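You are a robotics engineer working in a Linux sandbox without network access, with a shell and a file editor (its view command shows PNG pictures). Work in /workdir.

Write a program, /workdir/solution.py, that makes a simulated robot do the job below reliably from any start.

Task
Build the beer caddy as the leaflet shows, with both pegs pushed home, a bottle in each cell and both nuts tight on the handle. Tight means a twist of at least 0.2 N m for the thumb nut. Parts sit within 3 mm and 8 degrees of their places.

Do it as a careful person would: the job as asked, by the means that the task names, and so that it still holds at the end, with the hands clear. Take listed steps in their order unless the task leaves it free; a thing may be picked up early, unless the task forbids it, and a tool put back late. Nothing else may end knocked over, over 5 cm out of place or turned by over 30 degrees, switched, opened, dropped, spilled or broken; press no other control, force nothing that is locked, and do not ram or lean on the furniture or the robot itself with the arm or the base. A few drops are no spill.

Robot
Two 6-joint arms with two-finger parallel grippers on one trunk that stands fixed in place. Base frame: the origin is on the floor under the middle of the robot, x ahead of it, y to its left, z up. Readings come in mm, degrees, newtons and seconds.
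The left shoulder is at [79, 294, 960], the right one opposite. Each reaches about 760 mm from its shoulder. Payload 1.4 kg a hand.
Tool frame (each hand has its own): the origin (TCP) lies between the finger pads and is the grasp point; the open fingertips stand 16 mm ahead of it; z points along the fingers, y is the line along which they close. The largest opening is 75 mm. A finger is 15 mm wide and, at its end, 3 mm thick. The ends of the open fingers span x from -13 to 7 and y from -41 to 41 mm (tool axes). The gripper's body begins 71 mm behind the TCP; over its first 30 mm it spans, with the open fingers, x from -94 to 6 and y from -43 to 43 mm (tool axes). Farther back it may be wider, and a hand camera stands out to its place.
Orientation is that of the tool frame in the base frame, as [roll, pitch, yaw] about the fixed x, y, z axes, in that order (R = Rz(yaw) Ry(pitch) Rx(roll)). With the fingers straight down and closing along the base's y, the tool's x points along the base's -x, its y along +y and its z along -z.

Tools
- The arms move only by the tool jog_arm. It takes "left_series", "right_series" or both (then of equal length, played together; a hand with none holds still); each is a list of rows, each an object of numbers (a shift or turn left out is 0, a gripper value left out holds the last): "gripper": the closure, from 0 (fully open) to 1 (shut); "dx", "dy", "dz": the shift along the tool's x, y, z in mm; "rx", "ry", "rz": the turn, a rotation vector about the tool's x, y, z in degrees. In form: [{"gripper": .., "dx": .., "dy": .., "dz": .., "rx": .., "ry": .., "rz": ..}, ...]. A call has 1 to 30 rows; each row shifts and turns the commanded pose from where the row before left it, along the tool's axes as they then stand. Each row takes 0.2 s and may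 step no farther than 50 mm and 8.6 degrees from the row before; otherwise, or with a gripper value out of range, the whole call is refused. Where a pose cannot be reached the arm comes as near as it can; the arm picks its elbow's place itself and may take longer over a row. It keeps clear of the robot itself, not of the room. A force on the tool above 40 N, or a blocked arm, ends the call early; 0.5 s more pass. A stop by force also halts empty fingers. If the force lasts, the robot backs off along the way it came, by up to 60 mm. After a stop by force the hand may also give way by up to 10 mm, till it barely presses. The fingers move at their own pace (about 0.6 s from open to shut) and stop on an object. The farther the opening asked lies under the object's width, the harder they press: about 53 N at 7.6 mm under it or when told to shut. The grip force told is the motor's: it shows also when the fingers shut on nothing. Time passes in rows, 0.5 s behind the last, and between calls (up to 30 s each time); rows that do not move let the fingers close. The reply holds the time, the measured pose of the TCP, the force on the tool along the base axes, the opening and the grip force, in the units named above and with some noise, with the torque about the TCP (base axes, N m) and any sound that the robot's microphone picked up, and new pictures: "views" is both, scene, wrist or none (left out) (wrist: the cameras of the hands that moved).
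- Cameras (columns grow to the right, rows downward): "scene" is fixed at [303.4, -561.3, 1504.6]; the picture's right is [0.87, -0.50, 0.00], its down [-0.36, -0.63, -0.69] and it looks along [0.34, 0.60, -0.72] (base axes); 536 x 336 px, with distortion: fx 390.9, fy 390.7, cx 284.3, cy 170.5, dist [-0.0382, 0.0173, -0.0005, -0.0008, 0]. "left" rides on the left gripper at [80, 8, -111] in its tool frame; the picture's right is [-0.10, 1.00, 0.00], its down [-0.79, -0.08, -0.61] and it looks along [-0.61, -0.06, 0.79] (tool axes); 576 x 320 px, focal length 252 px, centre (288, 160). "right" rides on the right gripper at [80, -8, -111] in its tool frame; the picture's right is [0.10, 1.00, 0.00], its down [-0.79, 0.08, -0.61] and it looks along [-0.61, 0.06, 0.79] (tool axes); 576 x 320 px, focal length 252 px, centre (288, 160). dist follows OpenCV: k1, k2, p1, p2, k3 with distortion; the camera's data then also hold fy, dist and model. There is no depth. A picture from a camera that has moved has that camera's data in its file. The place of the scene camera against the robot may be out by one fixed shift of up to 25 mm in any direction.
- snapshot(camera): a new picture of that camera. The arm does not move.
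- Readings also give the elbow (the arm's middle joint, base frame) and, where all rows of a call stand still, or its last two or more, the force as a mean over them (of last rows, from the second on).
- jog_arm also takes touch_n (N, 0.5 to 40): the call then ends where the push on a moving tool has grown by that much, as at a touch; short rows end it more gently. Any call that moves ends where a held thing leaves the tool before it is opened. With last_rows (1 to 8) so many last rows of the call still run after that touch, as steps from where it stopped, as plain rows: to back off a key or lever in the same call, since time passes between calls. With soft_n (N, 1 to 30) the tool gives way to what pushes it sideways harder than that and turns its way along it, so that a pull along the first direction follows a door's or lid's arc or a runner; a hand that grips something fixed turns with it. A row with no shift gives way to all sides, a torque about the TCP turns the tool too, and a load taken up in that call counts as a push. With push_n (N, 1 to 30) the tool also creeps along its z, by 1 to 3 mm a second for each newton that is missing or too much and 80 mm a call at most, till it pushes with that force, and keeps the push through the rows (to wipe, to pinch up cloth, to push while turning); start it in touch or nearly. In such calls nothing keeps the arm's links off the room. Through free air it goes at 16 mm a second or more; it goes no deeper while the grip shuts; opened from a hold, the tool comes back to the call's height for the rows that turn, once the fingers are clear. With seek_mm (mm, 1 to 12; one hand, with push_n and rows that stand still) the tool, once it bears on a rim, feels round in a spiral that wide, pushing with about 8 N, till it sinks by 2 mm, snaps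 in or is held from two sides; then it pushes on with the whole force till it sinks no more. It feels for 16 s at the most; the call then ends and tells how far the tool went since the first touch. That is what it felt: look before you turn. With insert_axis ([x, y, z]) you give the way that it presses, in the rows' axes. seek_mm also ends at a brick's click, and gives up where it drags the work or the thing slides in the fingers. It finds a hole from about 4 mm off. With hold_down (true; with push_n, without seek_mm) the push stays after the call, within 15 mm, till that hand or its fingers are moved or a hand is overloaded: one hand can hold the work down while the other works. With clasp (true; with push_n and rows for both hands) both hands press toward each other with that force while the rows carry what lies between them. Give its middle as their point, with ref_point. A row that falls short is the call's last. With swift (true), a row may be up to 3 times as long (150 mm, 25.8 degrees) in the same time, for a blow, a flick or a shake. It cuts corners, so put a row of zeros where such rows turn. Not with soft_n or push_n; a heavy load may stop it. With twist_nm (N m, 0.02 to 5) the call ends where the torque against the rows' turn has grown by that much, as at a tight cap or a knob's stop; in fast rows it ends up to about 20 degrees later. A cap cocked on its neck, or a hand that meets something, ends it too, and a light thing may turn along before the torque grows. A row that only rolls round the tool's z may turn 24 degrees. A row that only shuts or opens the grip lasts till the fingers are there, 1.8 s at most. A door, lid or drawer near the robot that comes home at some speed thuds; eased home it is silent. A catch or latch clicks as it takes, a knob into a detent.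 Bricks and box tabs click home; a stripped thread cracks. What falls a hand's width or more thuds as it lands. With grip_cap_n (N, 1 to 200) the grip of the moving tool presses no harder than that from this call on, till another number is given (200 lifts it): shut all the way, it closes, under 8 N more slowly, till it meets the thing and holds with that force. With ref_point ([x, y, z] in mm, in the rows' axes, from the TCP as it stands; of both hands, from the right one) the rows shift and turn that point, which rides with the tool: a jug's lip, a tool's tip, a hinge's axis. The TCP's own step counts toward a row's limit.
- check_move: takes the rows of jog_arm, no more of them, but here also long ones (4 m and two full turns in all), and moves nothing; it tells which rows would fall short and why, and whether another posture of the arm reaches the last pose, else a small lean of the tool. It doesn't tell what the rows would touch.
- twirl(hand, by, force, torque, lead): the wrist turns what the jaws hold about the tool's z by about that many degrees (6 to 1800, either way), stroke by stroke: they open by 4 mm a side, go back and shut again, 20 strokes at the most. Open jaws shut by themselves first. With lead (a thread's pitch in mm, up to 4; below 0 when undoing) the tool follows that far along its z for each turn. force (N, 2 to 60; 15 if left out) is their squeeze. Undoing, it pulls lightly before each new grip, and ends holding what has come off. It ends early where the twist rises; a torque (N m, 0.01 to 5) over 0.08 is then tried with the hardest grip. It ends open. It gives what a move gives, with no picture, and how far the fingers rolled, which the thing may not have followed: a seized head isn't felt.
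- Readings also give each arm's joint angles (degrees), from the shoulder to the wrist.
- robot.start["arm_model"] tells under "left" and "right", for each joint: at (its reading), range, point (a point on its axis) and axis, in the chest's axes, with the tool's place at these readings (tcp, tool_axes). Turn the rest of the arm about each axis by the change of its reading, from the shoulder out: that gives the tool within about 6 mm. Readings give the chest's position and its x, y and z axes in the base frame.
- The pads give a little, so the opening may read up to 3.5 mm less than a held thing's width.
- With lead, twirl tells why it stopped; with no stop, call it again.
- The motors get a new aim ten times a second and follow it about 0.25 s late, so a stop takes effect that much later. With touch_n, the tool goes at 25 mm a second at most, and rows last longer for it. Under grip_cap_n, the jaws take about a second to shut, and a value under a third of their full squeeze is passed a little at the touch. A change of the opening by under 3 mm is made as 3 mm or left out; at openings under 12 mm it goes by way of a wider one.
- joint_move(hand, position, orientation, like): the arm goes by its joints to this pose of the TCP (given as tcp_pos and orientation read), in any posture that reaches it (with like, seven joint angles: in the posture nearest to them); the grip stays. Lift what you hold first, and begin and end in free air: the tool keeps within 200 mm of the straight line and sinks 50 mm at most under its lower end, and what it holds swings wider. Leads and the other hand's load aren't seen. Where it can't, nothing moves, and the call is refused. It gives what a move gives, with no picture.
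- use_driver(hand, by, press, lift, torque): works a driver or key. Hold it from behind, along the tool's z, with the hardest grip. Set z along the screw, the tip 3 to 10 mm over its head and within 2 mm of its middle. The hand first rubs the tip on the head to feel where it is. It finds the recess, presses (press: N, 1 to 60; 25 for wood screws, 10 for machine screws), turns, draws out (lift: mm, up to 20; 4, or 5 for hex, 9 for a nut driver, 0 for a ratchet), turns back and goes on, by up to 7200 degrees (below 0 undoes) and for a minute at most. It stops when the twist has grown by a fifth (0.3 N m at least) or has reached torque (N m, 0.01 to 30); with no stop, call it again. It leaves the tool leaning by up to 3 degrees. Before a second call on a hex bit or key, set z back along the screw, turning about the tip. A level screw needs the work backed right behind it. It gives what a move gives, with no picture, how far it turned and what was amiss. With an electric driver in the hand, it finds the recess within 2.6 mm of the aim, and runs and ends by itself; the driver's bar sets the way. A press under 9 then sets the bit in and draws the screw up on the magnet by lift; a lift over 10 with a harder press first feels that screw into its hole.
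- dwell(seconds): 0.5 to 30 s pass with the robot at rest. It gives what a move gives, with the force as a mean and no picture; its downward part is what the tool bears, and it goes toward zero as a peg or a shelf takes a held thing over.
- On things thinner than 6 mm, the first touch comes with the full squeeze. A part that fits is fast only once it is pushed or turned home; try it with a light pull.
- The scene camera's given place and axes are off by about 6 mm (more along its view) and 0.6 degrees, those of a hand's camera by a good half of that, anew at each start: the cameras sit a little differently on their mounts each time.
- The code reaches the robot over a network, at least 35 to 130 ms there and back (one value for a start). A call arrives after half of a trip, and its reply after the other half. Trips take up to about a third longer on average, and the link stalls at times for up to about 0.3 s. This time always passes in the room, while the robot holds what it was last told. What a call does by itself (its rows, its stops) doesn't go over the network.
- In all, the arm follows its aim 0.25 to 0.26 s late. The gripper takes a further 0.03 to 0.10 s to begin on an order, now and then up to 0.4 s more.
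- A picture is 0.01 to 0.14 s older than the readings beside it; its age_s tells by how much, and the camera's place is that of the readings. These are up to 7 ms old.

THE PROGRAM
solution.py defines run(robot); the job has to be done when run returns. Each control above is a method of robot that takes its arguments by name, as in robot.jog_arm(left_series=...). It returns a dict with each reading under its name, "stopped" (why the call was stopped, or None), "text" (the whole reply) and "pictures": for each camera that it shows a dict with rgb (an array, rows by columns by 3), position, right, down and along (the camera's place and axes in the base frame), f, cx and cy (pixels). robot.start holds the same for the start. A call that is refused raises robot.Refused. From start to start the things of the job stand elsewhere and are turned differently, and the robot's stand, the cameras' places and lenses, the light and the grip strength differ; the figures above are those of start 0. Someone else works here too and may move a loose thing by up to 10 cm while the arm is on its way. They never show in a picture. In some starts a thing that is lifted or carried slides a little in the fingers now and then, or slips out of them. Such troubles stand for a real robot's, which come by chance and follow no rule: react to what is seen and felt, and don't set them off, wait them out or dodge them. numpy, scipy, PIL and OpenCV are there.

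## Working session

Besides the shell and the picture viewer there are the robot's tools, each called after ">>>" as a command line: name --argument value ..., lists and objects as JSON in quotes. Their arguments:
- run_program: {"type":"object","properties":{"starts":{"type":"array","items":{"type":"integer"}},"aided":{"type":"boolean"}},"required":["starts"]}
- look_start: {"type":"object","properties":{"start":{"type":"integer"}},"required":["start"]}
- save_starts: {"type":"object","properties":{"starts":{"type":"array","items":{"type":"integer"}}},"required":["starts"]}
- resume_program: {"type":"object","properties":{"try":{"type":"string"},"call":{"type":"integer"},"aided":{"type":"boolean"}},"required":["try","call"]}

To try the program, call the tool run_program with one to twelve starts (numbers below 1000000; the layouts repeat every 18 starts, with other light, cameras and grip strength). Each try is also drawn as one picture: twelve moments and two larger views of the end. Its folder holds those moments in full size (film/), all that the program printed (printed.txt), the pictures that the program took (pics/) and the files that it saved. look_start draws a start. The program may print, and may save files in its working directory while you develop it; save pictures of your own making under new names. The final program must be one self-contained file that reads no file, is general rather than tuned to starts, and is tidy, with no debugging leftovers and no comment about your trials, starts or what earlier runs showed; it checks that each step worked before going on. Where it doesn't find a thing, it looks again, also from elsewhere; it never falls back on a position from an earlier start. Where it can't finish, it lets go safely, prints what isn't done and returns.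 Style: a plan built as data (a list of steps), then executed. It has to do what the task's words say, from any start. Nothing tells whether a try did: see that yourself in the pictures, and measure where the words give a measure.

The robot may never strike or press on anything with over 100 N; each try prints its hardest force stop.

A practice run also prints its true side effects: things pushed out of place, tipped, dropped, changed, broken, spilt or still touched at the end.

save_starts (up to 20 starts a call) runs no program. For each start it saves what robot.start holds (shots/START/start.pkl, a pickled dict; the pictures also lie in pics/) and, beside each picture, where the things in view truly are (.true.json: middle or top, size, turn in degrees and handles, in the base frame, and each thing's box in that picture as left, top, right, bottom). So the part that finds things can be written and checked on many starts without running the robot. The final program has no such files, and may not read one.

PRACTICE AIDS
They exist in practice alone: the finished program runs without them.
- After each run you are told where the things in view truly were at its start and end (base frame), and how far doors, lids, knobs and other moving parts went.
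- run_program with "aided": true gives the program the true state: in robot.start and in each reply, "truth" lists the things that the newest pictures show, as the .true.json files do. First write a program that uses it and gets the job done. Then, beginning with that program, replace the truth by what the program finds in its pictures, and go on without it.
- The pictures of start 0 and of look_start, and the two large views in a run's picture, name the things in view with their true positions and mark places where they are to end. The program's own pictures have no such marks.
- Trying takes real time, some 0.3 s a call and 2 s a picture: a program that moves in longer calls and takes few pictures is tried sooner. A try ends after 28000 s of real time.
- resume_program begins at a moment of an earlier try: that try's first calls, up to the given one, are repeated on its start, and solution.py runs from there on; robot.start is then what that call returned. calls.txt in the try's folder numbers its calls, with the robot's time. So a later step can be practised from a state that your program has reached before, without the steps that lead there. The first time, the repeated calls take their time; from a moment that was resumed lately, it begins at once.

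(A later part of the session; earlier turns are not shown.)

```bash
cd /workdir && ls && wc -l src/*.py && cat build.py && cat src/pa_fitting.py
```

```text
__pycache__
an1.py
armmodel.py
base0.py
build.py
c1.py
c10.py
c11.py
c12.py
c13.py
c14.py
c15.py
c16.py
c17.py
c18.py
c19.py
c2.py
c20.py
c21.py
c3.py
c3a.txt
c3b.txt
c4.py
c4a.txt
c4b.txt
c4c.txt
c4d.txt
c4e.txt
c4f.txt
c5.py
c5a.txt
c5b.txt
c6.py
c7.py
c8.py
c9.py
cal1.pkl
cal1.py
cal2.pkl
cal2.py
cal3.py
cal_shapes.py
core.py
crop.py
dev
e50.py
e51.py
e60.py
e61.py
e70.py
e71.py
e72.py
e73.py
e74.py
e75.py
e76.py
e77.py
e78.py
e79.py
e80.py
e81.py
e82.py
e83.py
e84.py
e85.py
e86.py
e87.py
e88.py
e89.py
ed.py
f1.py
f2.py
f3.py
f4.py
g1.py
g2.py
g3.py
g4.py
g5.py
g6.py
g7.py
g8.py
k1.py
k2.py
k2_0.pkl
k2_1.pkl
k2a.out
k2b.out
k3.py
k4.py
k5.py
k6.py
k7.py
kin0.py
la.txt
lay.py
lb.txt
lg.sh
m2.py
m3.py
m4.py
m5.out
m5.py
m6.py
m7.py
m8.py
mk
mock.py
mont.py
pics
res.sh
runs
sh.py
sh2.py
shots
solution.py
src
src_034
src_036
src_039
src_040
src_e80
start0
t1.py
t2.py
t3.py
t4.py
t5.py
t6.py
t7.py
t8.py
t9.py
tr.py
u1.py
u10.py
u11.py
u12.py
u13.py
u14.py
u15.py
u16.py
u17.py
u18.py
u19.py
u2.py
u20.py
u21.py
u3.py
u30.py
u31.py
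u4.py
u5.py
u6.py
u7.py
u8.py
u9.py
up.py
v
   198 src/p1_geometry.py
   227 src/p2_shapes.py
   211 src/p3_sight.py
   245 src/p4_world.py
   308 src/p5_finding.py
   296 src/p6_planning.py
   185 src/p7_motion.py
   398 src/p8_handling.py
   352 src/p9_bench.py
   337 src/pa_fitting.py
   111 src/pb_finishing.py
    36 src/pc_plan.py
  2904 total
import glob,sys
src=''.join(open(f).read() for f in sorted(glob.glob('/workdir/src/p*.py')))
open('/workdir/core.py','w').write(src)
if len(sys.argv)>1:
    if sys.argv[1]=='final': open('/workdir/solution.py','w').write(''.join(l for l in src.splitlines(True) if not l.strip().startswith('log(')))
    else: open('/workdir/solution.py','w').write(src+'\n\n'+''.join(open('/workdir/dev/'+a+'.py').read()+'\n' for a in sys.argv[1:]))


# ---------------------------------------------------------------- leading parts into their seats

# How a part is led in. It goes corner first: lead is that corner. profile has rows of (mm still to go,
# dip of the x side, dip of the y side, yaw), from where it is let go back to where it sets out;
# gates are where it may catch on a rim; force (N) is the last push that it gets.
Course = namedtuple("Course", "lead profile gates force", defaults=[0.5])
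COURSES = {
    "end board": Course((6, 40, 0), [(0, 0, 0, 0), (8, 0, 0, 0), (17, 6, 3, 0), (40, 6, 3, 0)], (20,)),
    "peg": Course((26, 0, 0), [(0, 0, 0, 0), (58, 0, 0, 0)], (38, 18), 2.0),
    "slat": Course((64.5, 4, 0), [(0, 0, 0, 0), (70, 0, 0, 0), (79, 1.5, 7, 0), (104, 1.5, 7, 0)], (84,)),
    "notched divider": Course((59.5, 3, 0), [(0, 0, 0, 0), (1, 0, 0, 0), (6, 1.2, 7, 0), (14, 1.2, 7, 0),
                                             (66, 1.2, 0, 0), (76, 1.2, 0, 16), (100, 1.2, 0, 16)], (80, 8)),
    "forked divider": Course((0, 3, 32), [(23, 0, 5.5, 0), (69, 0, 5.5, 0), (80, 0, 5.5, 28), (100, 0, 5.5, 46)], (64, 32)),
    "bottle": Course((27, 0, 0), [(0, 0, 0, 0), (54, 0, 0, 0), (62, 3, 0, 0), (92, 3, 0, 0)], (72, 64)),
    "handle": Course((66, 0, 0), [(0, 0, 0, 0), (14, 0, 0, 0), (23, 2.5, 0, 0), (52, 2.5, 0, 0)], (32, 26)),
    "nut": Course((0, 0, 0), [(9, 0, 0, 0), (36, 0, 0, 0)], (16,)),
}
MATTERS = {"peg": [1, 1, 2.5, 1, 1, 0.5], "nut": [1, 1, 1, 0.3, 0.3, 0], "bottle": [0.6, 0.6, 0.6, 0.6, 0.6, 0]}
LEEWAY = {"peg": 2.2, "nut": 15, "bottle": 2.8}  # mm by which these may be off their places once they are let go
# How these may shift and turn in their seats, along the floor's axes.
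PLAY = {"peg": [0.3, 0.3, 0.3, 8, 0.7, 0.5], "notched divider": [0.3, 0.3, 0.3, 0.3, 3, 0.3], "bottle": spread(1, tilt=0.3)}
WOBBLE = np.array([0.15, 0.15, 0.03, 0.15, 0.5, 0.1])  # of a board in its mortise, along its own axes


class Way:
    """The poses, in the floor's frame, through which a part goes to its seat."""

    def __init__(self, seat, pose, signs=(1, 1, 1)):
        self.seat, self.home, self.signs, self.course = seat, pose, np.array(signs), COURSES[seat.kind]
        self.lead = np.array(self.course.lead) * [*signs[:2], 1]
        self.levels, *self.angles = np.array(self.course.profile, float).T
        self.start, self.end = self.levels[-1], self.levels[0]
        self.strays = np.zeros((2, 3))  # how far the rim at each gate stands off its place

    def pose(self, togo, shift=np.zeros(3), swing=0.0):
        dip_x, dip_y, yaw = self.signs * [np.interp(togo, self.levels, column) for column in self.angles]
        dipped = frame(self.lead, rot("z", swing) @ rot("y", dip_x) @ rot("x", -dip_y)) @ frame(-self.lead)
        stray = self.strays[sum(togo < gate - 4.5 for gate in self.course.gates[:-1])]
        return shifted(self.home @ flat(0, 0, 0, yaw) @ dipped, shift + stray - togo * self.seat.way)

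    def togo(self, pose):
        return float((apply(self.home, self.lead) - apply(pose, self.lead)) @ self.seat.way)

    def feeling(self, levels, effort):
        """Steps of (mm to go, shift, swing, force) through these levels that feel round, the wider the more effort."""
        sides, force = ring(1, 8) @ np.linalg.svd(self.seat.way[None])[2][1:], (1 + 0.3 * effort) * self.seat.way
        steps = [(level, 0.6 * effort * side, 0.4 * effort * np.sin(0.3 * turn), force + 0.25 * effort * side)
                 for turn, level in enumerate(levels, 1) for side in [sides[turn % 8]]]
        return steps + [(levels[-1], np.zeros(3), 0, force)]


class Fitter(Bench):
    """Brings parts to the caddy and fits them."""

    def on_floor(self, thing):
        return inv(self.world.pose(self.floor)) @ self.world.pose(thing)

    def tool_to(self, thing, pose):
        """The tool's pose that has a held thing at a pose in the floor's frame."""
        return self.world.pose(self.floor) @ pose @ inv(thing.pose)

    def touched(self, mm=0.7):
        """Allows that a touch has shifted the caddy and rocked its boards."""
        for floor in self.world.all("floor"):
            unsettle(self.world, floor, mm)
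        for board in self.world.all("end board"):
            if board.seat:
                self.world.loosen(board, WOBBLE * min(mm / 0.7, 1), self.world.pose(board))

    def aim_at_studs(self, way):
        """Leads a way to the tips of the studs as they stand, since the boards may lean."""
        tips = [apply(board.pose, (0, 0, 237)) for board in self.world.all("end board")]
        tips.sort(key=lambda tip: norm(tip - apply(way.home, way.lead)))
        way.strays = np.array([(x - np.copysign(66, x), y, 0) for x, y, _ in tips])

    def best_way(self, hand, thing, seat):
        """Of the like ways in which a held thing may go in, the one that leaves the arm most room."""
        world, room = self.world, gripper_room(self.world, hand, seat.kind)
        if is_started(seat, self.on_floor(thing)):
            home = min(alike(seat.kind, seat.pose), key=lambda pose: norm(difference(pose, self.on_floor(thing))[1]))
        else:
            home = on_caddy(room, world.pose(self.floor), seat, inv(thing.pose), 1.0).pose
        if home is None:
            raise NoWay(f"the {hand} hand can't bring the {seat.kind} to its place as it holds it")

        def cost(way):
            joints = [world.joints_to(hand, self.tool_to(thing, way.pose(togo))) for togo in way.levels]
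            return sum(4 / max(joint_room(q) + 2, 0.1) + 6 / max(room.clearance(q) + 2, 0.1) for q in joints)

        return min((Way(seat, home, signs) for signs in itertools.product((1, -1), repeat=3)), key=cost)

    def doubt_of(self, thing, point):
        """How far off (mm) a thing may stand from where it is thought to be on the caddy; also what counts in that."""
        weights = np.array([1, 1, 0.6, 0.3, 0.3, 0.8]) * MATTERS.get(thing.kind, 1)
        return np.sqrt(np.diag(self.world.doubt(thing, self.floor, point)) @ weights ** 2 / 3), weights

    def watch(self, hand, thing, way):
        """Looks until it is known closely how a held thing stands to the caddy; gives the hand that sees it best."""
        world, eye = self.world, hand
        tools = [self.tool_to(thing, way.pose(togo)) for togo in (way.seat.entry, way.end)]
        others = [world.joints[hand]] + [world.joints_to(hand, tool) for tool in tools + [backed(tools[-1])]]
        self.look(hand, [thing])
        for _ in range(4):
            point = apply(world.pose(thing), way.lead)
            doubt, weights = self.doubt_of(thing, point)
            if doubt < 0.3:
                break
            eye = other(hand)
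            views = Outlook(world, eye, others=others).on_pair(thing, members(world, self.floor), point, weights)
            self.view_from(eye, views, [thing])
        return eye

    def lead_to(self, hand, thing, way, togo, free=True):
        """Moves a held thing along its way, without force."""
        levels = np.linspace(way.togo(self.on_floor(thing)), togo, 5)[1:]
        self.arms.line(hand, *(self.tool_to(thing, way.pose(level)) for level in levels), mm=6, free=free)

    def press(self, hand, thing, way, steps):
        """Leads a held thing through steps of (mm to go, shift, swing, force); gives how far it has yet to go."""
        world, turn = self.world, self.world.pose(self.floor)[:3, :3]
        point = thing.pose[:3, 3]
        joints = [world.joints_to(hand, self.tool_to(thing, way.pose(*step[:3]))) for step in steps]
        self.arms.send({hand: self.arms.steer(hand, joints, [(point, turn @ step[3]) for step in steps])[0]})
        return way.togo(self.on_floor(thing))

    def review(self, hand, thing, eye):
        """Looks at a held thing after it has touched the caddy; gives it in the floor's frame."""
        self.touched()
        self.world.loosen(thing, SLID, self.arms.tool(hand))
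        self.look(eye, [thing])
        return self.on_floor(thing)

    def lead_in(self, hand, thing, way, eye):
        """Advances a held thing, feeling round wherever it catches; tells whether it got to its place."""
        seat, still = way.seat, np.zeros(3)
        togo, stride, effort = way.togo(self.on_floor(thing)), 4.0, 0
        while effort < 6 and togo > way.end + 2:
            goal = max([togo - stride, way.end - 1.5] + [gate - 4 for gate in way.course.gates if gate < togo - 1])
            if effort == 0:
                levels = np.linspace(togo, goal, int((togo - goal) / 3) + 3)[1:]
                steps = [(level, still, 0, 0.5 * seat.way) for level in levels]
            else:
                goal = togo - 2
                steps = way.feeling([goal] * 20, effort)
            before, togo = togo, self.press(hand, thing, way, steps + steps[-1:])
            if effort and (thing.kind == "peg" or effort % 3 == 0):  # a peg that catches shoves the caddy along
                togo = way.togo(self.review(hand, thing, eye))
            if thing.kind == "peg" and norm((way.pose(togo) - self.on_floor(thing))[:3, 3]) > 5.5:
                back = (togo - way.start) * self.world.pose(self.floor)[:3, :3] @ seat.way
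                self.arms.line(hand, shifted(self.arms.tool(hand), back), mm=6, free=False)
                raise Changed("the peg has missed its hole")
            went = before - togo > max(0.5 * (before - goal), 2 if effort else 0)
            stride, effort = min(2 * stride, 20) if went and togo < goal + 2.5 else 4.0, 0 if went else effort + 1
        if togo < way.end + 3:  # it may have dropped in while it was still dipped
            self.press(hand, thing, way, [(way.end - 0.5, still, 0, way.course.force * seat.way)] * 3)
        return togo < way.end + 3

    def line_up(self, hand, thing, way, eye):
        """Brings a held thing to just before its seat, by eye."""
        for gap in (8, 3):
            self.lead_to(hand, thing, way, way.seat.entry + gap)
            self.look(eye, [thing])
            if thing.kind in ("handle", "nut"):
                self.aim_at_studs(way)
        self.arms.settle(hand, self.tool_to(thing, way.pose(way.seat.entry + 2)), 0.8)

    def fit(self, hand, thing, seat):
        """Carries a held thing to its seat and leads it in; gives the way that it went."""
        way = self.best_way(hand, thing, seat)
        if not is_started(seat, self.on_floor(thing)):
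            tools = [self.tool_to(thing, way.pose(togo)) for togo in (way.start, seat.entry, way.end)]
            self.reach(hand, tools + [backed(tools[-1])])
        thing.berth = self.floor, way.home, seat
        for _ in range(3):
            self.world.loosen(thing, SLID, self.arms.tool(hand))
            eye = self.watch(hand, thing, way)
            if not is_started(seat, self.on_floor(thing)):
                self.line_up(hand, thing, way, eye)
            done = self.lead_in(hand, thing, way, eye)
            pose = self.review(hand, thing, eye)
            if done and way.togo(pose) < way.end + 4 or is_lodged(seat, pose):
                return way
            if not done:
                self.back_out(hand)
        raise Changed(f"the {thing.kind} does not go into its place")

    def push_home(self, move):
        """Pinches a lodged peg and works it in by feel, a little farther than it can go; a soft grip lets it find its line."""
        hand, peg, way = move.hand, move.thing, Way(move.thing.seat, move.thing.seat.pose)
        self.grasp(move)
        togo, peg.berth = way.togo(peg.pose), (self.floor, peg.pose, peg.seat)
        self.world.attach(peg, self.world.tool[hand])
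        peg.seat = None
        self.arms.grip(hand, 0, grip_cap_n=6)
        self.press(hand, peg, way, way.feeling(np.linspace(togo, -5, 29), effort=2))
        self.leave(hand, peg, way)
        self.touched(3.0)

    def back_out(self, hand):
        """Draws a held thing out of its seat, if it is in it; a lodged peg is left there, since the caddy would follow it."""
        thing = self.world.held(hand)
        seat = thing and thing.berth[2]
        for _ in range(3):
            if not seat or not is_started(wider := seat._replace(entry=seat.entry + 14), self.on_floor(thing)):
                return
            way = self.best_way(hand, thing, wider)
            if is_lodged(seat, self.on_floor(thing)):
                return self.leave(hand, thing, Way(seat, seat.pose))
            self.lead_to(hand, thing, way, way.start, free=False)
            self.review(hand, thing, hand)

    def leave(self, hand, thing, way):
        """Opens the fingers on a thing that is at its seat."""
        poses = {"peg": way.pose(max(way.togo(self.on_floor(thing)), 0)), "nut": way.pose(way.end)}
        self.world.put(thing, self.floor, poses.get(thing.kind, way.home), spread(0.3))
        thing.seat = way.seat
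        self.release(hand, thing.kind)

    def centre(self, hand, bottle, way):
        """Lifts a bottle that stands between the open fingers over to the middle of its cell, if it is off it.

        Only while a bottle stands free does its cap tell where its foot is."""
        world, arms = self.world, self.arms
        for _ in range(3):
            world.loosen(bottle, 1.5 * ON_BENCH)
            for eye in HANDS:
                self.look(eye, [bottle])
            log('   centre',bottle.pose[:3,3]-way.home[:3,3])
            if norm((bottle.pose - way.home)[:2, 3]) < 1.9:
                return
            world.attach(bottle, world.tool[hand])
            bottle.seat = None
            arms.grip(hand, 0)
            arms.settle(hand, self.tool_to(bottle, way.pose(3)), 0.5, 4)
            self.lead_to(hand, bottle, way, -1, free=False)
            self.leave(hand, bottle, way)

    def sits(self, thing, seat, within=None):
        """Looks until it has seen where a part on the caddy lies; tells whether that is so near to its seat.

        Each further round of looks starts afresh, from better viewpoints and with more doubt."""
        within, middle = within or LEEWAY.get(thing.kind, 2.5), thing.shape.corners.mean(0) * UP
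        play, found = PLAY.get(thing.kind, spread(0.3, z=0.3, tilt=0.7, yaw=0.3)), []
        for doubt in (0, within / 2, within / 2 + 8):
            self.world.put(thing, self.floor, short_of(seat, doubt) if doubt else thing.pose,
                           play + (doubt or 0.5 + within / 5) * np.abs([*seat.way, 0, 0, 0]))
            scores = [(0, 1e-6)]
            for eye in HANDS:
                scores.append(self.look(self.face(thing, eye) if doubt else eye, [thing]).get(thing, (0, 0)))
            agreements, outline = np.array(scores).T
            agreement = np.average(agreements, weights=outline)
            log('   sits',thing.kind,np.array(scores[1:]).ravel(),apply(thing.pose, middle) - apply(seat.pose, middle),difference(seat.pose,thing.pose)[1])
            if outline.sum() > 8 and agreement > 0.48:
                rolled = thing.kind == "peg" and tilt_of(thing.pose) > 7
                if norm(apply(thing.pose, middle) - apply(seat.pose, middle)) < within and not rolled:
                    return True
                found.append((agreement, thing.pose))
        pose = max(found, key=lambda entry: entry[0])[1] if found else None
        if pose is None and outline.sum() > 15 and agreement < 0.25:
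            self.lose(thing)
        elif thing.kind == "peg":  # one that has crept out and rolled is hard to make out, and a push does it no harm
            self.world.put(thing, self.floor, short_of(seat, left_to_go(seat, pose) if found else 5),
                           spread(0.2) + 1.5 * np.abs([*seat.way, 0, 0, 0]))
            return False
        elif found:  # the fingers will square it as they shut
            thing.pose = frame(pose[:3, 3], seat.pose[:3, :3]) if is_started(seat, pose) else pose
            return False
        raise Changed(f"the {thing.kind} is not seen at its place")

    def free_hands(self, kept=None):
        """Sets down what the hands hold, except a part of the kind to be kept."""
        for thing in filter(None, map(self.world.held, HANDS)):
            if thing.kind != kept:
                self.park(thing)

    def prepare(self, seats):
        """Gives a move for a part for the first of the seats, or for the one that sits badly in it.

        Loose things are put out of its way, and the caddy is moved if need be."""
        world, seat = self.world, seats[0]
        for _ in range(12):
            self.find(seat.kind)
            site, misfits = world.pose(self.floor), list(filter(None, [occupant(world, seat)]))
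            things = misfits or stock(world, seat.kind)
            if not things:
                fallen = [thing for thing in world.things if thing.kind in LIES and part_of(thing.kind) == seat.kind]
                if not fallen:
                    raise Trouble(f"the {seat.kind} is lost")
                self.tip_over(fallen[0])
                continue
            moves = moves_to(world, seat, site, things, ignore=misfits)
            if moves and not moves[0].take.blockers + moves[0].give.blockers:
                return moves[0]
            uses = moves_to(world, seat, site, [None], ignore=things)
            if moves:
                tools = moves[0].take.tools + moves[0].give.tools
                blockers = moves[0].take.blockers + moves[0].give.blockers
                self.park(blockers[0], arm_space(world, moves[0].hand, seat.kind, tools))
            elif uses and is_loose(things[0]):
                things.sort(key=lambda thing: norm(world.pose(thing)[:2, 3] - arm_base(uses[0].hand)[:2]))
                self.park(max(things, key=lambda thing: within_grasp(world, thing)), uses=uses)
            elif not self.move_caddy(seats):
                break
        raise NoWay(f"no way was found to bring the {seat.kind} to its place")

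    def bring(self, seats):
        """Fits the part that a hand holds to the first of the seats, or else fetches one for it."""
        world = self.world
        if not any(map(world.held, HANDS)):
            move = self.prepare(seats)
            if lodger(world, seats[0]):
                self.push_home(move)
                return self.arms.withdraw(move.hand)
            self.take(move)
        hand = next(hand for hand in HANDS if world.held(hand))
        thing = world.held(hand)
        way = self.fit(hand, thing, seats[0])
        self.leave(hand, thing, way)
        if thing.kind == "bottle":
            self.centre(hand, thing, way)
        self.arms.withdraw(hand)

    def add(self, seats):
        """Fits a part to the first of the seats, unless one sits there as it should."""
        world, seat = self.world, seats[0]
        thing = occupant(world, seat)
        if thing and self.sits(thing, seat):
            return
        past = lodger(world, seat) and left_to_go(seat, thing.pose) < 14  # so it is through its board already
        if seat.through and not past and not any(map(world.held, HANDS)):
            self.add([seat.through, *seats])
        self.free_hands(None if thing else seat.kind)
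        self.bring(seats)
        if not self.sits(occupant(world, seat), seat):
            raise Changed(f"the {seat.kind} sits badly")
```

```bash
cd /workdir && cat src/pb_finishing.py src/pc_plan.py && W=170 ./lg.sh 051_start66 "step 9 True" | head -120
```

```text
# ---------------------------------------------------------------- the nuts, and coping with mishaps

TIGHT = 0.2  # N m; a nut counts as tight once the twists read on it exceed this by as much again in all
PATIENCE = 700  # s after which a step that keeps failing is not tried again


class Builder(Fitter):
    """Adds the steps that are more than fitting one part."""

    def turn_nut(self, hand, nut, tools):
        """Leads the shut hand through the poses of a stroke, a few at a time; yields the twist (N m) each time.

        It shows both in the torque reading and in how far the soft wrist trails. The pads soon roll
        off a tight nut, so a stroke begins with single poses and ends once they have."""
        world, arms = self.world, self.arms
        down = apply(inv(tools[0]), world.pose(nut)[:3, 3]), -1.5 * UP
        for part in np.split(tools, [1, 2, 3, *range(4, len(tools) - 1, 3)])[1:]:
            if not holds("nut", world.opening[hand]):
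                return
            joints = [world.joints_to(hand, tool) for tool in [*part, part[-1]]]
            try:
                arms.send({hand: arms.steer(hand, joints, [down] * len(joints))[0]})
            except Stopped:
                return
            trailing = STIFFNESS[5] * (difference(part[-1], arms.tool(hand))[1][2] - 0.6)
            log('      twist %.2f %.2f'%(trailing,arms.reply[hand + "_ft_torque"][2]),arms.force(hand),difference(part[-1], arms.tool(hand))[0],world.opening[hand])
            yield (trailing + arms.reply[hand + "_ft_torque"][2]) / 2

    def tighten(self, seats):
        """Turns a nut down its stud, stroke by stroke, until it is tight on the handle."""
        world, arms, nut = self.world, self.arms, occupant(self.world, seats[0])
        stroke, opening = stroke_round(world, nut), HANDLING["nut"].width + HANDLING["nut"].play
        if stroke is None:
            self.move_caddy(seats)
            raise Changed("no hand could turn the nut")
        hand, grip, turns = stroke
        hole = world.all("handle")[0].pose @ inv(HANDLE_SEAT.pose)
        hole = min((apply(hole, seat.pose[:3, 3]) for seat in NUT_SEATS), key=lambda place: norm(place - nut.pose[:3, 3]))
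        world.put(nut, self.floor, flat(*hole[:2], nut.pose[2, 3]), spread(0.3, z=1.0, tilt=0.5))
        log('stroke',hand,tilt_of(grip),turns)

        def tools(step=7.2):
            return [flat(*world.pose(nut)[:3, 3], turn) @ grip for turn in np.arange(turns[0], turns[-1] - 1, -step)]

        self.reach(hand, [backed(tools()[0], 25)] + tools(30), opening)
        surplus = 0.0
        for count in range(60):
            for mm in (15, 0)[count > 0:]:
                world.loosen(nut, [0, 0, 0.5, 0, 0, 0])
                self.look(hand, [nut])
                arms.settle(hand, backed(tools()[0], mm), 1.5, 2)
            log('   nut',self.on_floor(nut)[:3,3],difference(tools(10)[0], arms.tool(hand))[0])
            arms.grip(hand, 0)
            for twist in self.turn_nut(hand, nut, tools()):
                surplus += max(twist - TIGHT, 0)
                if surplus > TIGHT:
                    break
            arms.grip(hand, opening)
            self.touched(0.3)
            if surplus > TIGHT:
                arms.withdraw(hand)
                if self.sits(nut, seats[0], 3.0):
                    return
                raise Changed("the nut has seized above the handle")
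            reached = np.argmin([norm(difference(tool, arms.tool(hand))[1]) for tool in tools(8)])
            arms.follow(hand, [world.joints_to(hand, tool) for tool in tools(8)[reached::-1]], free=False)
        raise Trouble("the nut does not get tight")

    def recover(self, kind=None, afresh=False):
        """After a mishap: draws the hands back, looks again and sets down what is not of the kind needed next.

        afresh: what has been learnt about the arms and their grips is put in doubt."""
        for hand in HANDS:
            self.check_grip(hand)
            self.back_out(hand)
            if afresh and self.world.held(hand):
                self.note_grip(hand, self.world.held(hand), doubt=2.0)
        if afresh:
            self.world.distrust()
        self.touched(2.0)
        for hand in HANDS:
            self.arms.withdraw(hand)
            self.look(hand)
            if any(floor.misses for floor in self.world.all("floor")):
                self.rest(hand)
        if any(map(self.world.held, HANDS)):  # a loaded hand has no way while a bottle may stand anywhere
            self.find(None)
        self.free_hands(kind)

    def carry_out(self, step, seats):
        """Does a step, trying again after each mishap and accepting less and less room; tells whether it is done."""
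        self.world.margin, deadline = 4.0, self.arms.reply["time"] + PATIENCE
        for attempt in itertools.takewhile(lambda _: self.arms.reply["time"] < deadline, range(12)):
            try:
                if attempt:
                    self.recover(seats[0].kind if attempt % 3 else None, afresh=attempt % 3 == 2)
                step.action(self, seats)
                return True
            except Exception as trouble:  # whatever it was, the hands must not be left in the work
                print(f"{step.title}: {trouble}")
                self.world.margin = max(self.world.margin - (1.0 if isinstance(trouble, NoWay) else 0.3), 1.0)
        return False

    def clear_hands(self):
        """Sets down what is still held and takes both hands away from the work."""
        for hand in HANDS:
            for action in (self.recover, functools.partial(self.rest, hand)):
                    action()


# ---------------------------------------------------------------- the plan

# A step: its title, what does it, and the seats that it serves; the action also gets the seats of the later steps.
Step = namedtuple("Step", "title action seats")
PLAN = [
    Step("find the parts", Builder.survey, []),
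    Step("slide the floor to where each arm gets at one end", Builder.move_caddy, []),
    *(Step("stand an end board in the floor", Builder.add, [seat]) for seat in BOARD_SEATS),
    *(Step("push a peg home", Builder.add, [seat]) for seat in PEG_SEATS),
    Step("slide the caddy close before the robot", Builder.move_caddy, []),
    *(Step("slide a slat into the grooves", Builder.add, [seat]) for seat in SLAT_SEATS),
    Step("stand the notched divider in its slot", Builder.add, [NOTCHED_SEAT]),
    Step("cross it with the forked divider", Builder.add, [FORKED_SEAT]),
    *(Step("make sure that a peg has stayed home", Builder.add, [seat]) for seat in PEG_SEATS),
    *(Step("put a bottle into a cell", Builder.add, [seat]) for seat in BOTTLE_SEATS),
    Step("lay the handle over the studs", Builder.add, [HANDLE_SEAT]),
    *(Step("set a nut on its stud", Builder.add, [seat]) for seat in NUT_SEATS),
    *(Step("screw a nut tight", Builder.tighten, [seat]) for seat in NUT_SEATS),
    Step("make sure that the first nut is still tight", Builder.tighten, NUT_SEATS[:1]),
    *(Step("make sure that a peg is still home", Builder.add, [seat]) for seat in PEG_SEATS),
]


def seats_from(number):
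    return [seat for step in PLAN[number:] for seat in step.seats]


def run(robot):
    builder = Builder(robot)
    for number, step in enumerate(PLAN):
        if not builder.carry_out(step, seats_from(number)):
            print("Not done: " + "; ".join(step.title for step in PLAN[number:]))
            break
    builder.clear_hands()
== state 456 t=840.3 step 9 True
 look 457 left 0.1s 
 look 458 right 0.1s notche:0.80/27 bottle:0.58/8
 sits notched divider [ 0.98 2.26 0.8 27.12] [ 0.31 -0.18 -1.78] [ 0.32 0.51 179.96]
[458 840s] grasp ('left', 'forked divider', ([421., 375., 744.]), (1.8))
 move 459 left rows 18 err [-3.3 -1.9 0.2] [-0.7 -0.1 -0.2] F [-0.5 -0.6 0.4] w 22.4
 look 460 left 0.1s forked:0.84/40
 look 462 left 0.1s forked:0.85/79
 move 465 left rows 7 err [-3.6 -0.5 -1.5] [-0.2 0.5 0. ] F [ 0.2 0.1 -1.3] w 5.0
 look 466 left 0.0s forked:0.80/27
[466 853s] fit ('left', 'forked divider')
[466 853s] rest right
 move 467 right rows 19 err [-1.8 -1.4 -4.6] [-0.3 1. -0. ] F [ 1.5 0.4 -1.6] w 22.1
 look 468 right 0.1s forked:0.86/8 notche:0.52/4
 before watch togo 99.3 off [ 0.6 -0.2 0. ] turn [-0.2 -0.3 0.4] sd [2.28 1.42 2.62 0.65 1.94 0.35]
 look 472 left 0.1s forked:0.81/22 nut:0.39/20
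 look 474 right 0.1s forked:0.90/52
 after watch togo 98.4 off [1.9 2.5 0. ] turn [-0.6 -0.7 1.2] sd [0.14 0.14 0.11 0.12 0.13 0.1 ]
 look 476 right 0.1s forked:0.79/42
 look 478 right 0.1s forked:0.81/40
 lead_in [1 1 1] right togo 66.4 off [-1.1 -0.8 0. ] turn [-0.2 0.2 0.1] sd [0.35 0.45 0.31 0.17 0.21 0.2 ]
 press 482 rows 4 goal 62.4 f 0.5 -> togo 63.2 off [-0.4 -1.5 -0. ] turn [-0.1 0.2 -0. ] F [0.1 0. 2.5]
 press 483 rows 5 goal 55.2 f 0.5 -> togo 62.6 off [-1.5 -0.9 0. ] turn [-0.2 0.3 0. ] F [ 1.5 -0.3 7.6]
 press 484 rows 22 goal 60.6 f 1.3 -> togo 63.8 off [-1.3 -0.9 0. ] turn [-0.2 0.5 0.1] F [ 2.6 -0.6 2.5]
 press 485 rows 22 goal 61.8 f 1.6 -> togo 63.0 off [-0.8 -1.7 0. ] turn [-0.5 0.3 0.1] F [-0.2 0.3 0.9]
 press 486 rows 22 goal 61.0 f 1.9 -> togo 59.1 off [-1.6 -2. -0. ] turn [-0.3 0.1 -0.1] F [ 1.4 -0.3 1.3]
 look 487 right 0.1s forked:0.80/35
 press 488 rows 5 goal 51.4 f 0.5 -> togo 51.1 off [-1.2 -2.9 0. ] turn [-0.4 0.2 -0.2] F [0.6 0.1 1.1]
 press 489 rows 8 goal 35.1 f 0.5 -> togo 46.2 off [-2.4 -2.1 0. ] turn [-0.6 0.6 0.2] F [-0.3 0.1 5.8]
 press 490 rows 22 goal 44.2 f 1.3 -> togo 46.2 off [-1.9 -2.4 0. ] turn [-0.7 0.5 0.1] F [ 1.3 -0.3 0.1]
 press 491 rows 22 goal 44.2 f 1.6 -> togo 45.2 off [-1.7 -2.5 0. ] turn [-0.9 0.4 0.1] F [ 2.8 -0.5 1.7]
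 press 492 rows 22 goal 43.2 f 1.9 -> togo 44.6 off [-1.9 -2.8 0. ] turn [-0.8 0.3 0.1] F [ 0.9 -0.2 3.3]
 look 493 right 0.1s notche:0.50/15 forked:0.75/24
 press 494 rows 22 goal 41.9 f 2.2 -> togo 42.5 off [-1.3 -2.5 -0. ] turn [-0.9 0. -0.2] F [1.5 0.1 0.8]
 press 495 rows 22 goal 40.5 f 2.5 -> togo 41.2 off [-0.7 -3.1 0. ] turn [-0.8 0.1 0. ] F [-1. 0.4 1.6]
 look 496 right 0.1s notche:0.39/12 forked:0.68/23
 look 499 left 0.1s notche:0.03/30 forked:0.79/27
 before watch togo 100.9 off [-5. 3.3 0. ] turn [ 0.1 -0.3 -91.5] sd [0.67 1.91 2.53 1.93 0.66 0.24]
 look 500 left 0.1s notche:0.03/29 forked:0.81/27
 look 502 right 0.1s notche:0.05/15 forked:0.80/81
 after watch togo 100.7 off [-5.5 3.2 0. ] turn [ 0. 0.2 -91.5] sd [0.21 0.2 0.13 0.14 0.13 0.1 ]
 look 506 right 0.1s notche:0.13/9 forked:0.65/62
 look 508 right 0.1s notche:0.12/8 forked:0.69/85
 move 509 left rows 2 err [-0. 0.3 3.8] [-0.1 0.1 0.1] F [-0.1 0.9 3.2] w 5.0
 move 510 left rows 2 err [-0. 0.1 3.7] [-0.1 0.1 0. ] F [0. 0.5 2.1] w 5.0
 move 511 left rows 2 err [-0. 0.1 3.6] [-0.1 0.1 0. ] F [-0.8 0.2 2.6] w 5.0
 lead_in [1 1 1] right togo 69.6 off [ 0. -0. 0.] turn [ 0.1 0. -1.4] sd [0.55 0.24 0.18 0.17 0.23 0.23]
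 press 512 rows 4 goal 65.6 f 0.5 -> togo 68.9 off [ 1. 0.1 -0. ] turn [ 0.1 -0.1 -0.1] F [1.1 0.3 5.1]
 press 513 rows 22 goal 66.9 f 1.3 -> togo 68.2 off [ 1.6 -0.2 0. ] turn [-0.3 -0.3 0. ] F [1.6 0.2 1.6]
 press 514 rows 22 goal 66.2 f 1.6 -> togo 67.1 off [ 1.3 -0.9 -0. ] turn [-0.4 -0.5 -0.2] F [ 1. -0.1 2.7]
 press 515 rows 22 goal 65.1 f 1.9 -> togo 65.5 off [ 0.6 -1.4 0. ] turn [-0.5 -0.1 -0.1] F [ 0.8 -0.2 2.3]
 look 516 right 0.1s notche:0.32/7 forked:0.69/95
 press 517 rows 22 goal 63.7 f 2.2 -> togo 62.4 off [-2.9 -4.2 0. ] turn [-1.1 0.6 -0.4] F [ 2.6 -0.1 2.6]
 press 518 rows 5 goal 54.4 f 0.5 -> togo 61.4 off [-3.1 -4.9 0. ] turn [-1.2 0.8 -0.1] F [1.5 0.4 4.3]
 press 519 rows 22 goal 59.4 f 1.3 -> togo 61.5 off [-3.3 -4.6 0. ] turn [-1.2 0.9 -0.2] F [ 2. -0.7 1.6]
 press 520 rows 22 goal 59.5 f 1.6 -> togo 60.9 off [-3.3 -5. 0. ] turn [-1.3 0.7 -0.2] F [ 2.7 -0.3 1.9]
 press 521 rows 22 goal 58.9 f 1.9 -> togo 60.2 off [-2.7 -5. 0. ] turn [-1.3 0.7 -0.2] F [ 2.8 -1. 2. ]
 look 522 right 0.1s notche:0.05/5 forked:0.68/103
 press 523 rows 22 goal 58.3 f 2.2 -> togo 54.4 off [-0.2 -0.8 0. ] turn [-0.3 -0.2 -0.4] F [1.4 0.2 1.6]
 press 524 rows 5 goal 46.4 f 0.5 -> togo 53.0 off [ 0.8 -2.6 -0. ] turn [-0.4 -0.2 0. ] F [ 3.1 -0.7 8.3]
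 press 525 rows 22 goal 51.0 f 1.3 -> togo 54.0 off [-0. -1.3 -0. ] turn [-0.7 0.3 -0.1] F [ 0.9 -0.1 3.9]
 press 526 rows 22 goal 52.0 f 1.6 -> togo 54.1 off [ 0.3 -1.7 0. ] turn [-0.8 0.3 -0.2] F [ 0.5 -0.4 2.6]
 press 527 rows 22 goal 52.1 f 1.9 -> togo 54.2 off [ 0.1 -2. -0. ] turn [-0.8 0.4 -0.2] F [ 3.1 -0.5 4.2]
 look 528 right 0.1s notche:0.19/6 forked:0.66/83
 press 529 rows 22 goal 51.8 f 2.2 -> togo 53.5 off [ 0.1 -1.8 0. ] turn [-0.6 0.1 -0.2] F [ 1.9 -0.7 4.1]
 press 530 rows 22 goal 51.5 f 2.5 -> togo 53.3 off [-0.1 -2.3 -0. ] turn [-0.6 0. -0.3] F [ 2.4 -1. 4.1]
 look 531 right 0.1s notche:0.18/6 forked:0.63/84
 move 532 left rows 29 err [-0.6 0.8 -3.5] [0.1 0.2 0.1] F [-1.6 0.6 -1.5] w 5.0
 look 533 left 0.2s notche:0.06/36 forked:0.57/23 nut:0.40/21
 before watch togo 97.0 off [0. 0.6 0. ] turn [-0.6 -0.3 3. ] sd [1.96 0.62 2.61 0.63 2.05 0.23]
 look 534 left 0.1s notche:0.07/36 forked:0.65/23 nut:0.40/21
 look 536 right 0.1s slat:0.32/15 notche:0.09/33 forked:0.86/69
 after watch togo 96.9 off [ 0.1 -0.7 0. ] turn [-0.5 -0.4 3.2] sd [0.19 0.18 0.15 0.13 0.13 0.09]
 move 537 left rows 23 err [-1.6 0.5 -3.9] [0.2 0.3 0.2] F [-2. 0.8 -1.2] w 5.0
 look 538 right 0.1s slat:0.02/6 notche:0.07/19 forked:0.72/45
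 move 539 left rows 8 err [ 0.7 -0.5 -3.7] [ 0. -0. -0.2] F [-0.3 -0.1 -0.1] w 5.0
 look 540 right 0.1s slat:0.02/6 notche:0.06/17 forked:0.65/43
 lead_in [1 1 1] right togo 66.1 off [ 0.3 -0. 0. ] turn [-0.2 -0. -0.1] sd [0.43 0.59 0.37 0.19 0.21 0.2 ]
 press 543 rows 4 goal 62.1 f 0.5 -> togo 58.5 off [ 1.2 -0.1 -0. ] turn [ 0.3 -0. 0.4] F [-2.3 0.2 -1.5]
 press 544 rows 5 goal 50.5 f 0.5 -> togo 53.8 off [-0.7 0.1 0. ] turn [-0.1 -0.1 -0.1] F [ 2.2 -0.7 4.7]
 press 545 rows 4 goal 49.8 f 0.5 -> togo 53.8 off [ 0.5 -0.8 -0. ] turn [-0.1 0.3 0.2] F [-0.2 0. 4.1]
 press 546 rows 22 goal 51.8 f 1.3 -> togo 54.4 off [-0.5 0.1 0. ] turn [-0.5 0.2 -0.1] F [1.7 0.6 2.6]
 press 547 rows 22 goal 52.4 f 1.6 -> togo 54.5 off [-0.4 -0.4 0. ] turn [-0.5 0.2 0.2] F [ 2.3 -0.2 2. ]
 press 548 rows 22 goal 52.5 f 1.9 -> togo 54.5 off [-0.3 -0.8 -0. ] turn [-0.7 0.4 0. ] F [1.9 0.2 2.8]
 look 549 right 0.1s slat:0.02/6 notche:0.14/15 forked:0.56/37
 press 550 rows 22 goal 52.0 f 2.2 -> togo 54.1 off [ 0.6 -1.2 0. ] turn [-0.6 0.1 -0.1] F [ 2.2 -0.2 3.8]
 press 551 rows 22 goal 52.1 f 2.5 -> togo 54.2 off [ 0.2 -1.1 0. ] turn [-0.6 0.2 -0.2] F [1.7 0.5 3.6]
 look 552 right 0.1s slat:0.02/6 notche:0.14/14 forked:0.55/38
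 look 554 left 0.1s notche:0.08/38 forked:0.55/29 nut:0.40/21
TROUBLE 10 Changed('the forked divider does not go into its place') add>bring>fit
== state 554 t=1103.2 trouble 10
recover forked divider False
 look 556 left 0.1s forked:0.66/35 notche:0.07/45
 look 557 right 0.1s slat:0.55/20 forked:0.86/56 notche:0.07/33
[557 1106s] fit ('left', 'forked divider')
[557 1106s] rest right
 look 559 right 0.1s forked:0.86/38 notche:0.21/4
 before watch togo 97.7 off [-0.7 0.3 0. ] turn [-0.1 0.1 1.7] sd [2.06 1.09 2.34 0.63 1.91 0.29]
 look 562 left 0.1s notche:0.07/36 forked:0.59/26 nut:0.39/21
 look 564 right 0.1s slat:0.58/23 notche:0.05/43 forked:0.83/100
 after watch togo 96.8 off [ 1.2 -1. 0. ] turn [-0.2 -0.1 2.8] sd [0.18 0.17 0.12 0.1 0.12 0.09]
 look 566 right 0.1s slat:0.01/6 notche:0.06/26 forked:0.63/61
 look 568 right 0.1s slat:0.02/6 notche:0.06/23 forked:0.68/60
 lead_in [1 1 1] right togo 65.6 off [-0.3 0.3 0. ] turn [-0.1 0.2 0.1] sd [0.35 0.46 0.24 0.17 0.2 0.19]
 press 569 rows 4 goal 61.6 f 0.5 -> togo 59.4 off [ 0.3 -1.4 0. ] turn [-0. 0.2 -0. ] F [ 0. -0.3 0.3]
 press 570 rows 5 goal 51.4 f 0.5 -> togo 53.9 off [-0.7 -0.5 0. ] turn [-0.1 0.3 -0. ] F [-0.8 1.1 3.1]
 press 571 rows 4 goal 49.9 f 0.5 -> togo 53.8 off [-0.4 -0.9 0. ] turn [-0.1 0.3 0.2] F [1. 0.1 2.9]
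 press 572 rows 22 goal 51.8 f 1.3 -> togo 54.4 off [-1. -0.6 0. ] turn [-0.4 0.3 -0. ] F [ 2.3 -0.5 2.3]
 press 573 rows 22 goal 52.4 f 1.6 -> togo 54.1 off [-0.7 -0.9 -0. ] turn [-0.4 0.1 0.2] F [ 1.8 -0.7 1.8]
 press 574 rows 22 goal 52.1 f 1.9 -> togo 54.0 off [-0.5 -0.7 -0. ] turn [-0.2 0.2 -0.1] F [ 2.2 -0.5 2.9]
 look 575 right 0.1s slat:0.01/6 notche:0.13/18 forked:0.63/50
 press 576 rows 22 goal 52.1 f 2.2 -> togo 54.3 off [ 0.7 -1.4 -0. ] turn [-0.7 0.1 -0.1] F [ 2.9 -0.5 3.3]
 press 577 rows 22 goal 52.3 f 2.5 -> togo 54.5 off [-1.1 -2.1 0. ] turn [-0.6 0.2 -0.4] F [ 2.2 -0.4 2.8]
 look 578 right 0.1s slat:0.02/5 notche:0.08/18 forked:0.60/50
 look 580 left 0.2s notche:0.08/38 forked:0.56/28 nut:0.46/21
 before watch togo 101.7 off [ 0.4 -0. 0. ] turn [-0.5 0.3 -0. ] sd [1.94 0.62 2.57 0.64 2.04 0.25]
 look 581 left 0.1s notche:0.08/38 forked:0.59/27 nut:0.46/21
 look 583 right 0.1s notche:0.07/35 forked:0.87/87
 after watch togo 101.8 off [ 0.2 -0.2 0. ] turn [-0.5 0.4 -0. ] sd [0.15 0.19 0.13 0.11 0.11 0.09]
 look 585 right 0.1s notche:0.07/25 forked:0.75/91
```

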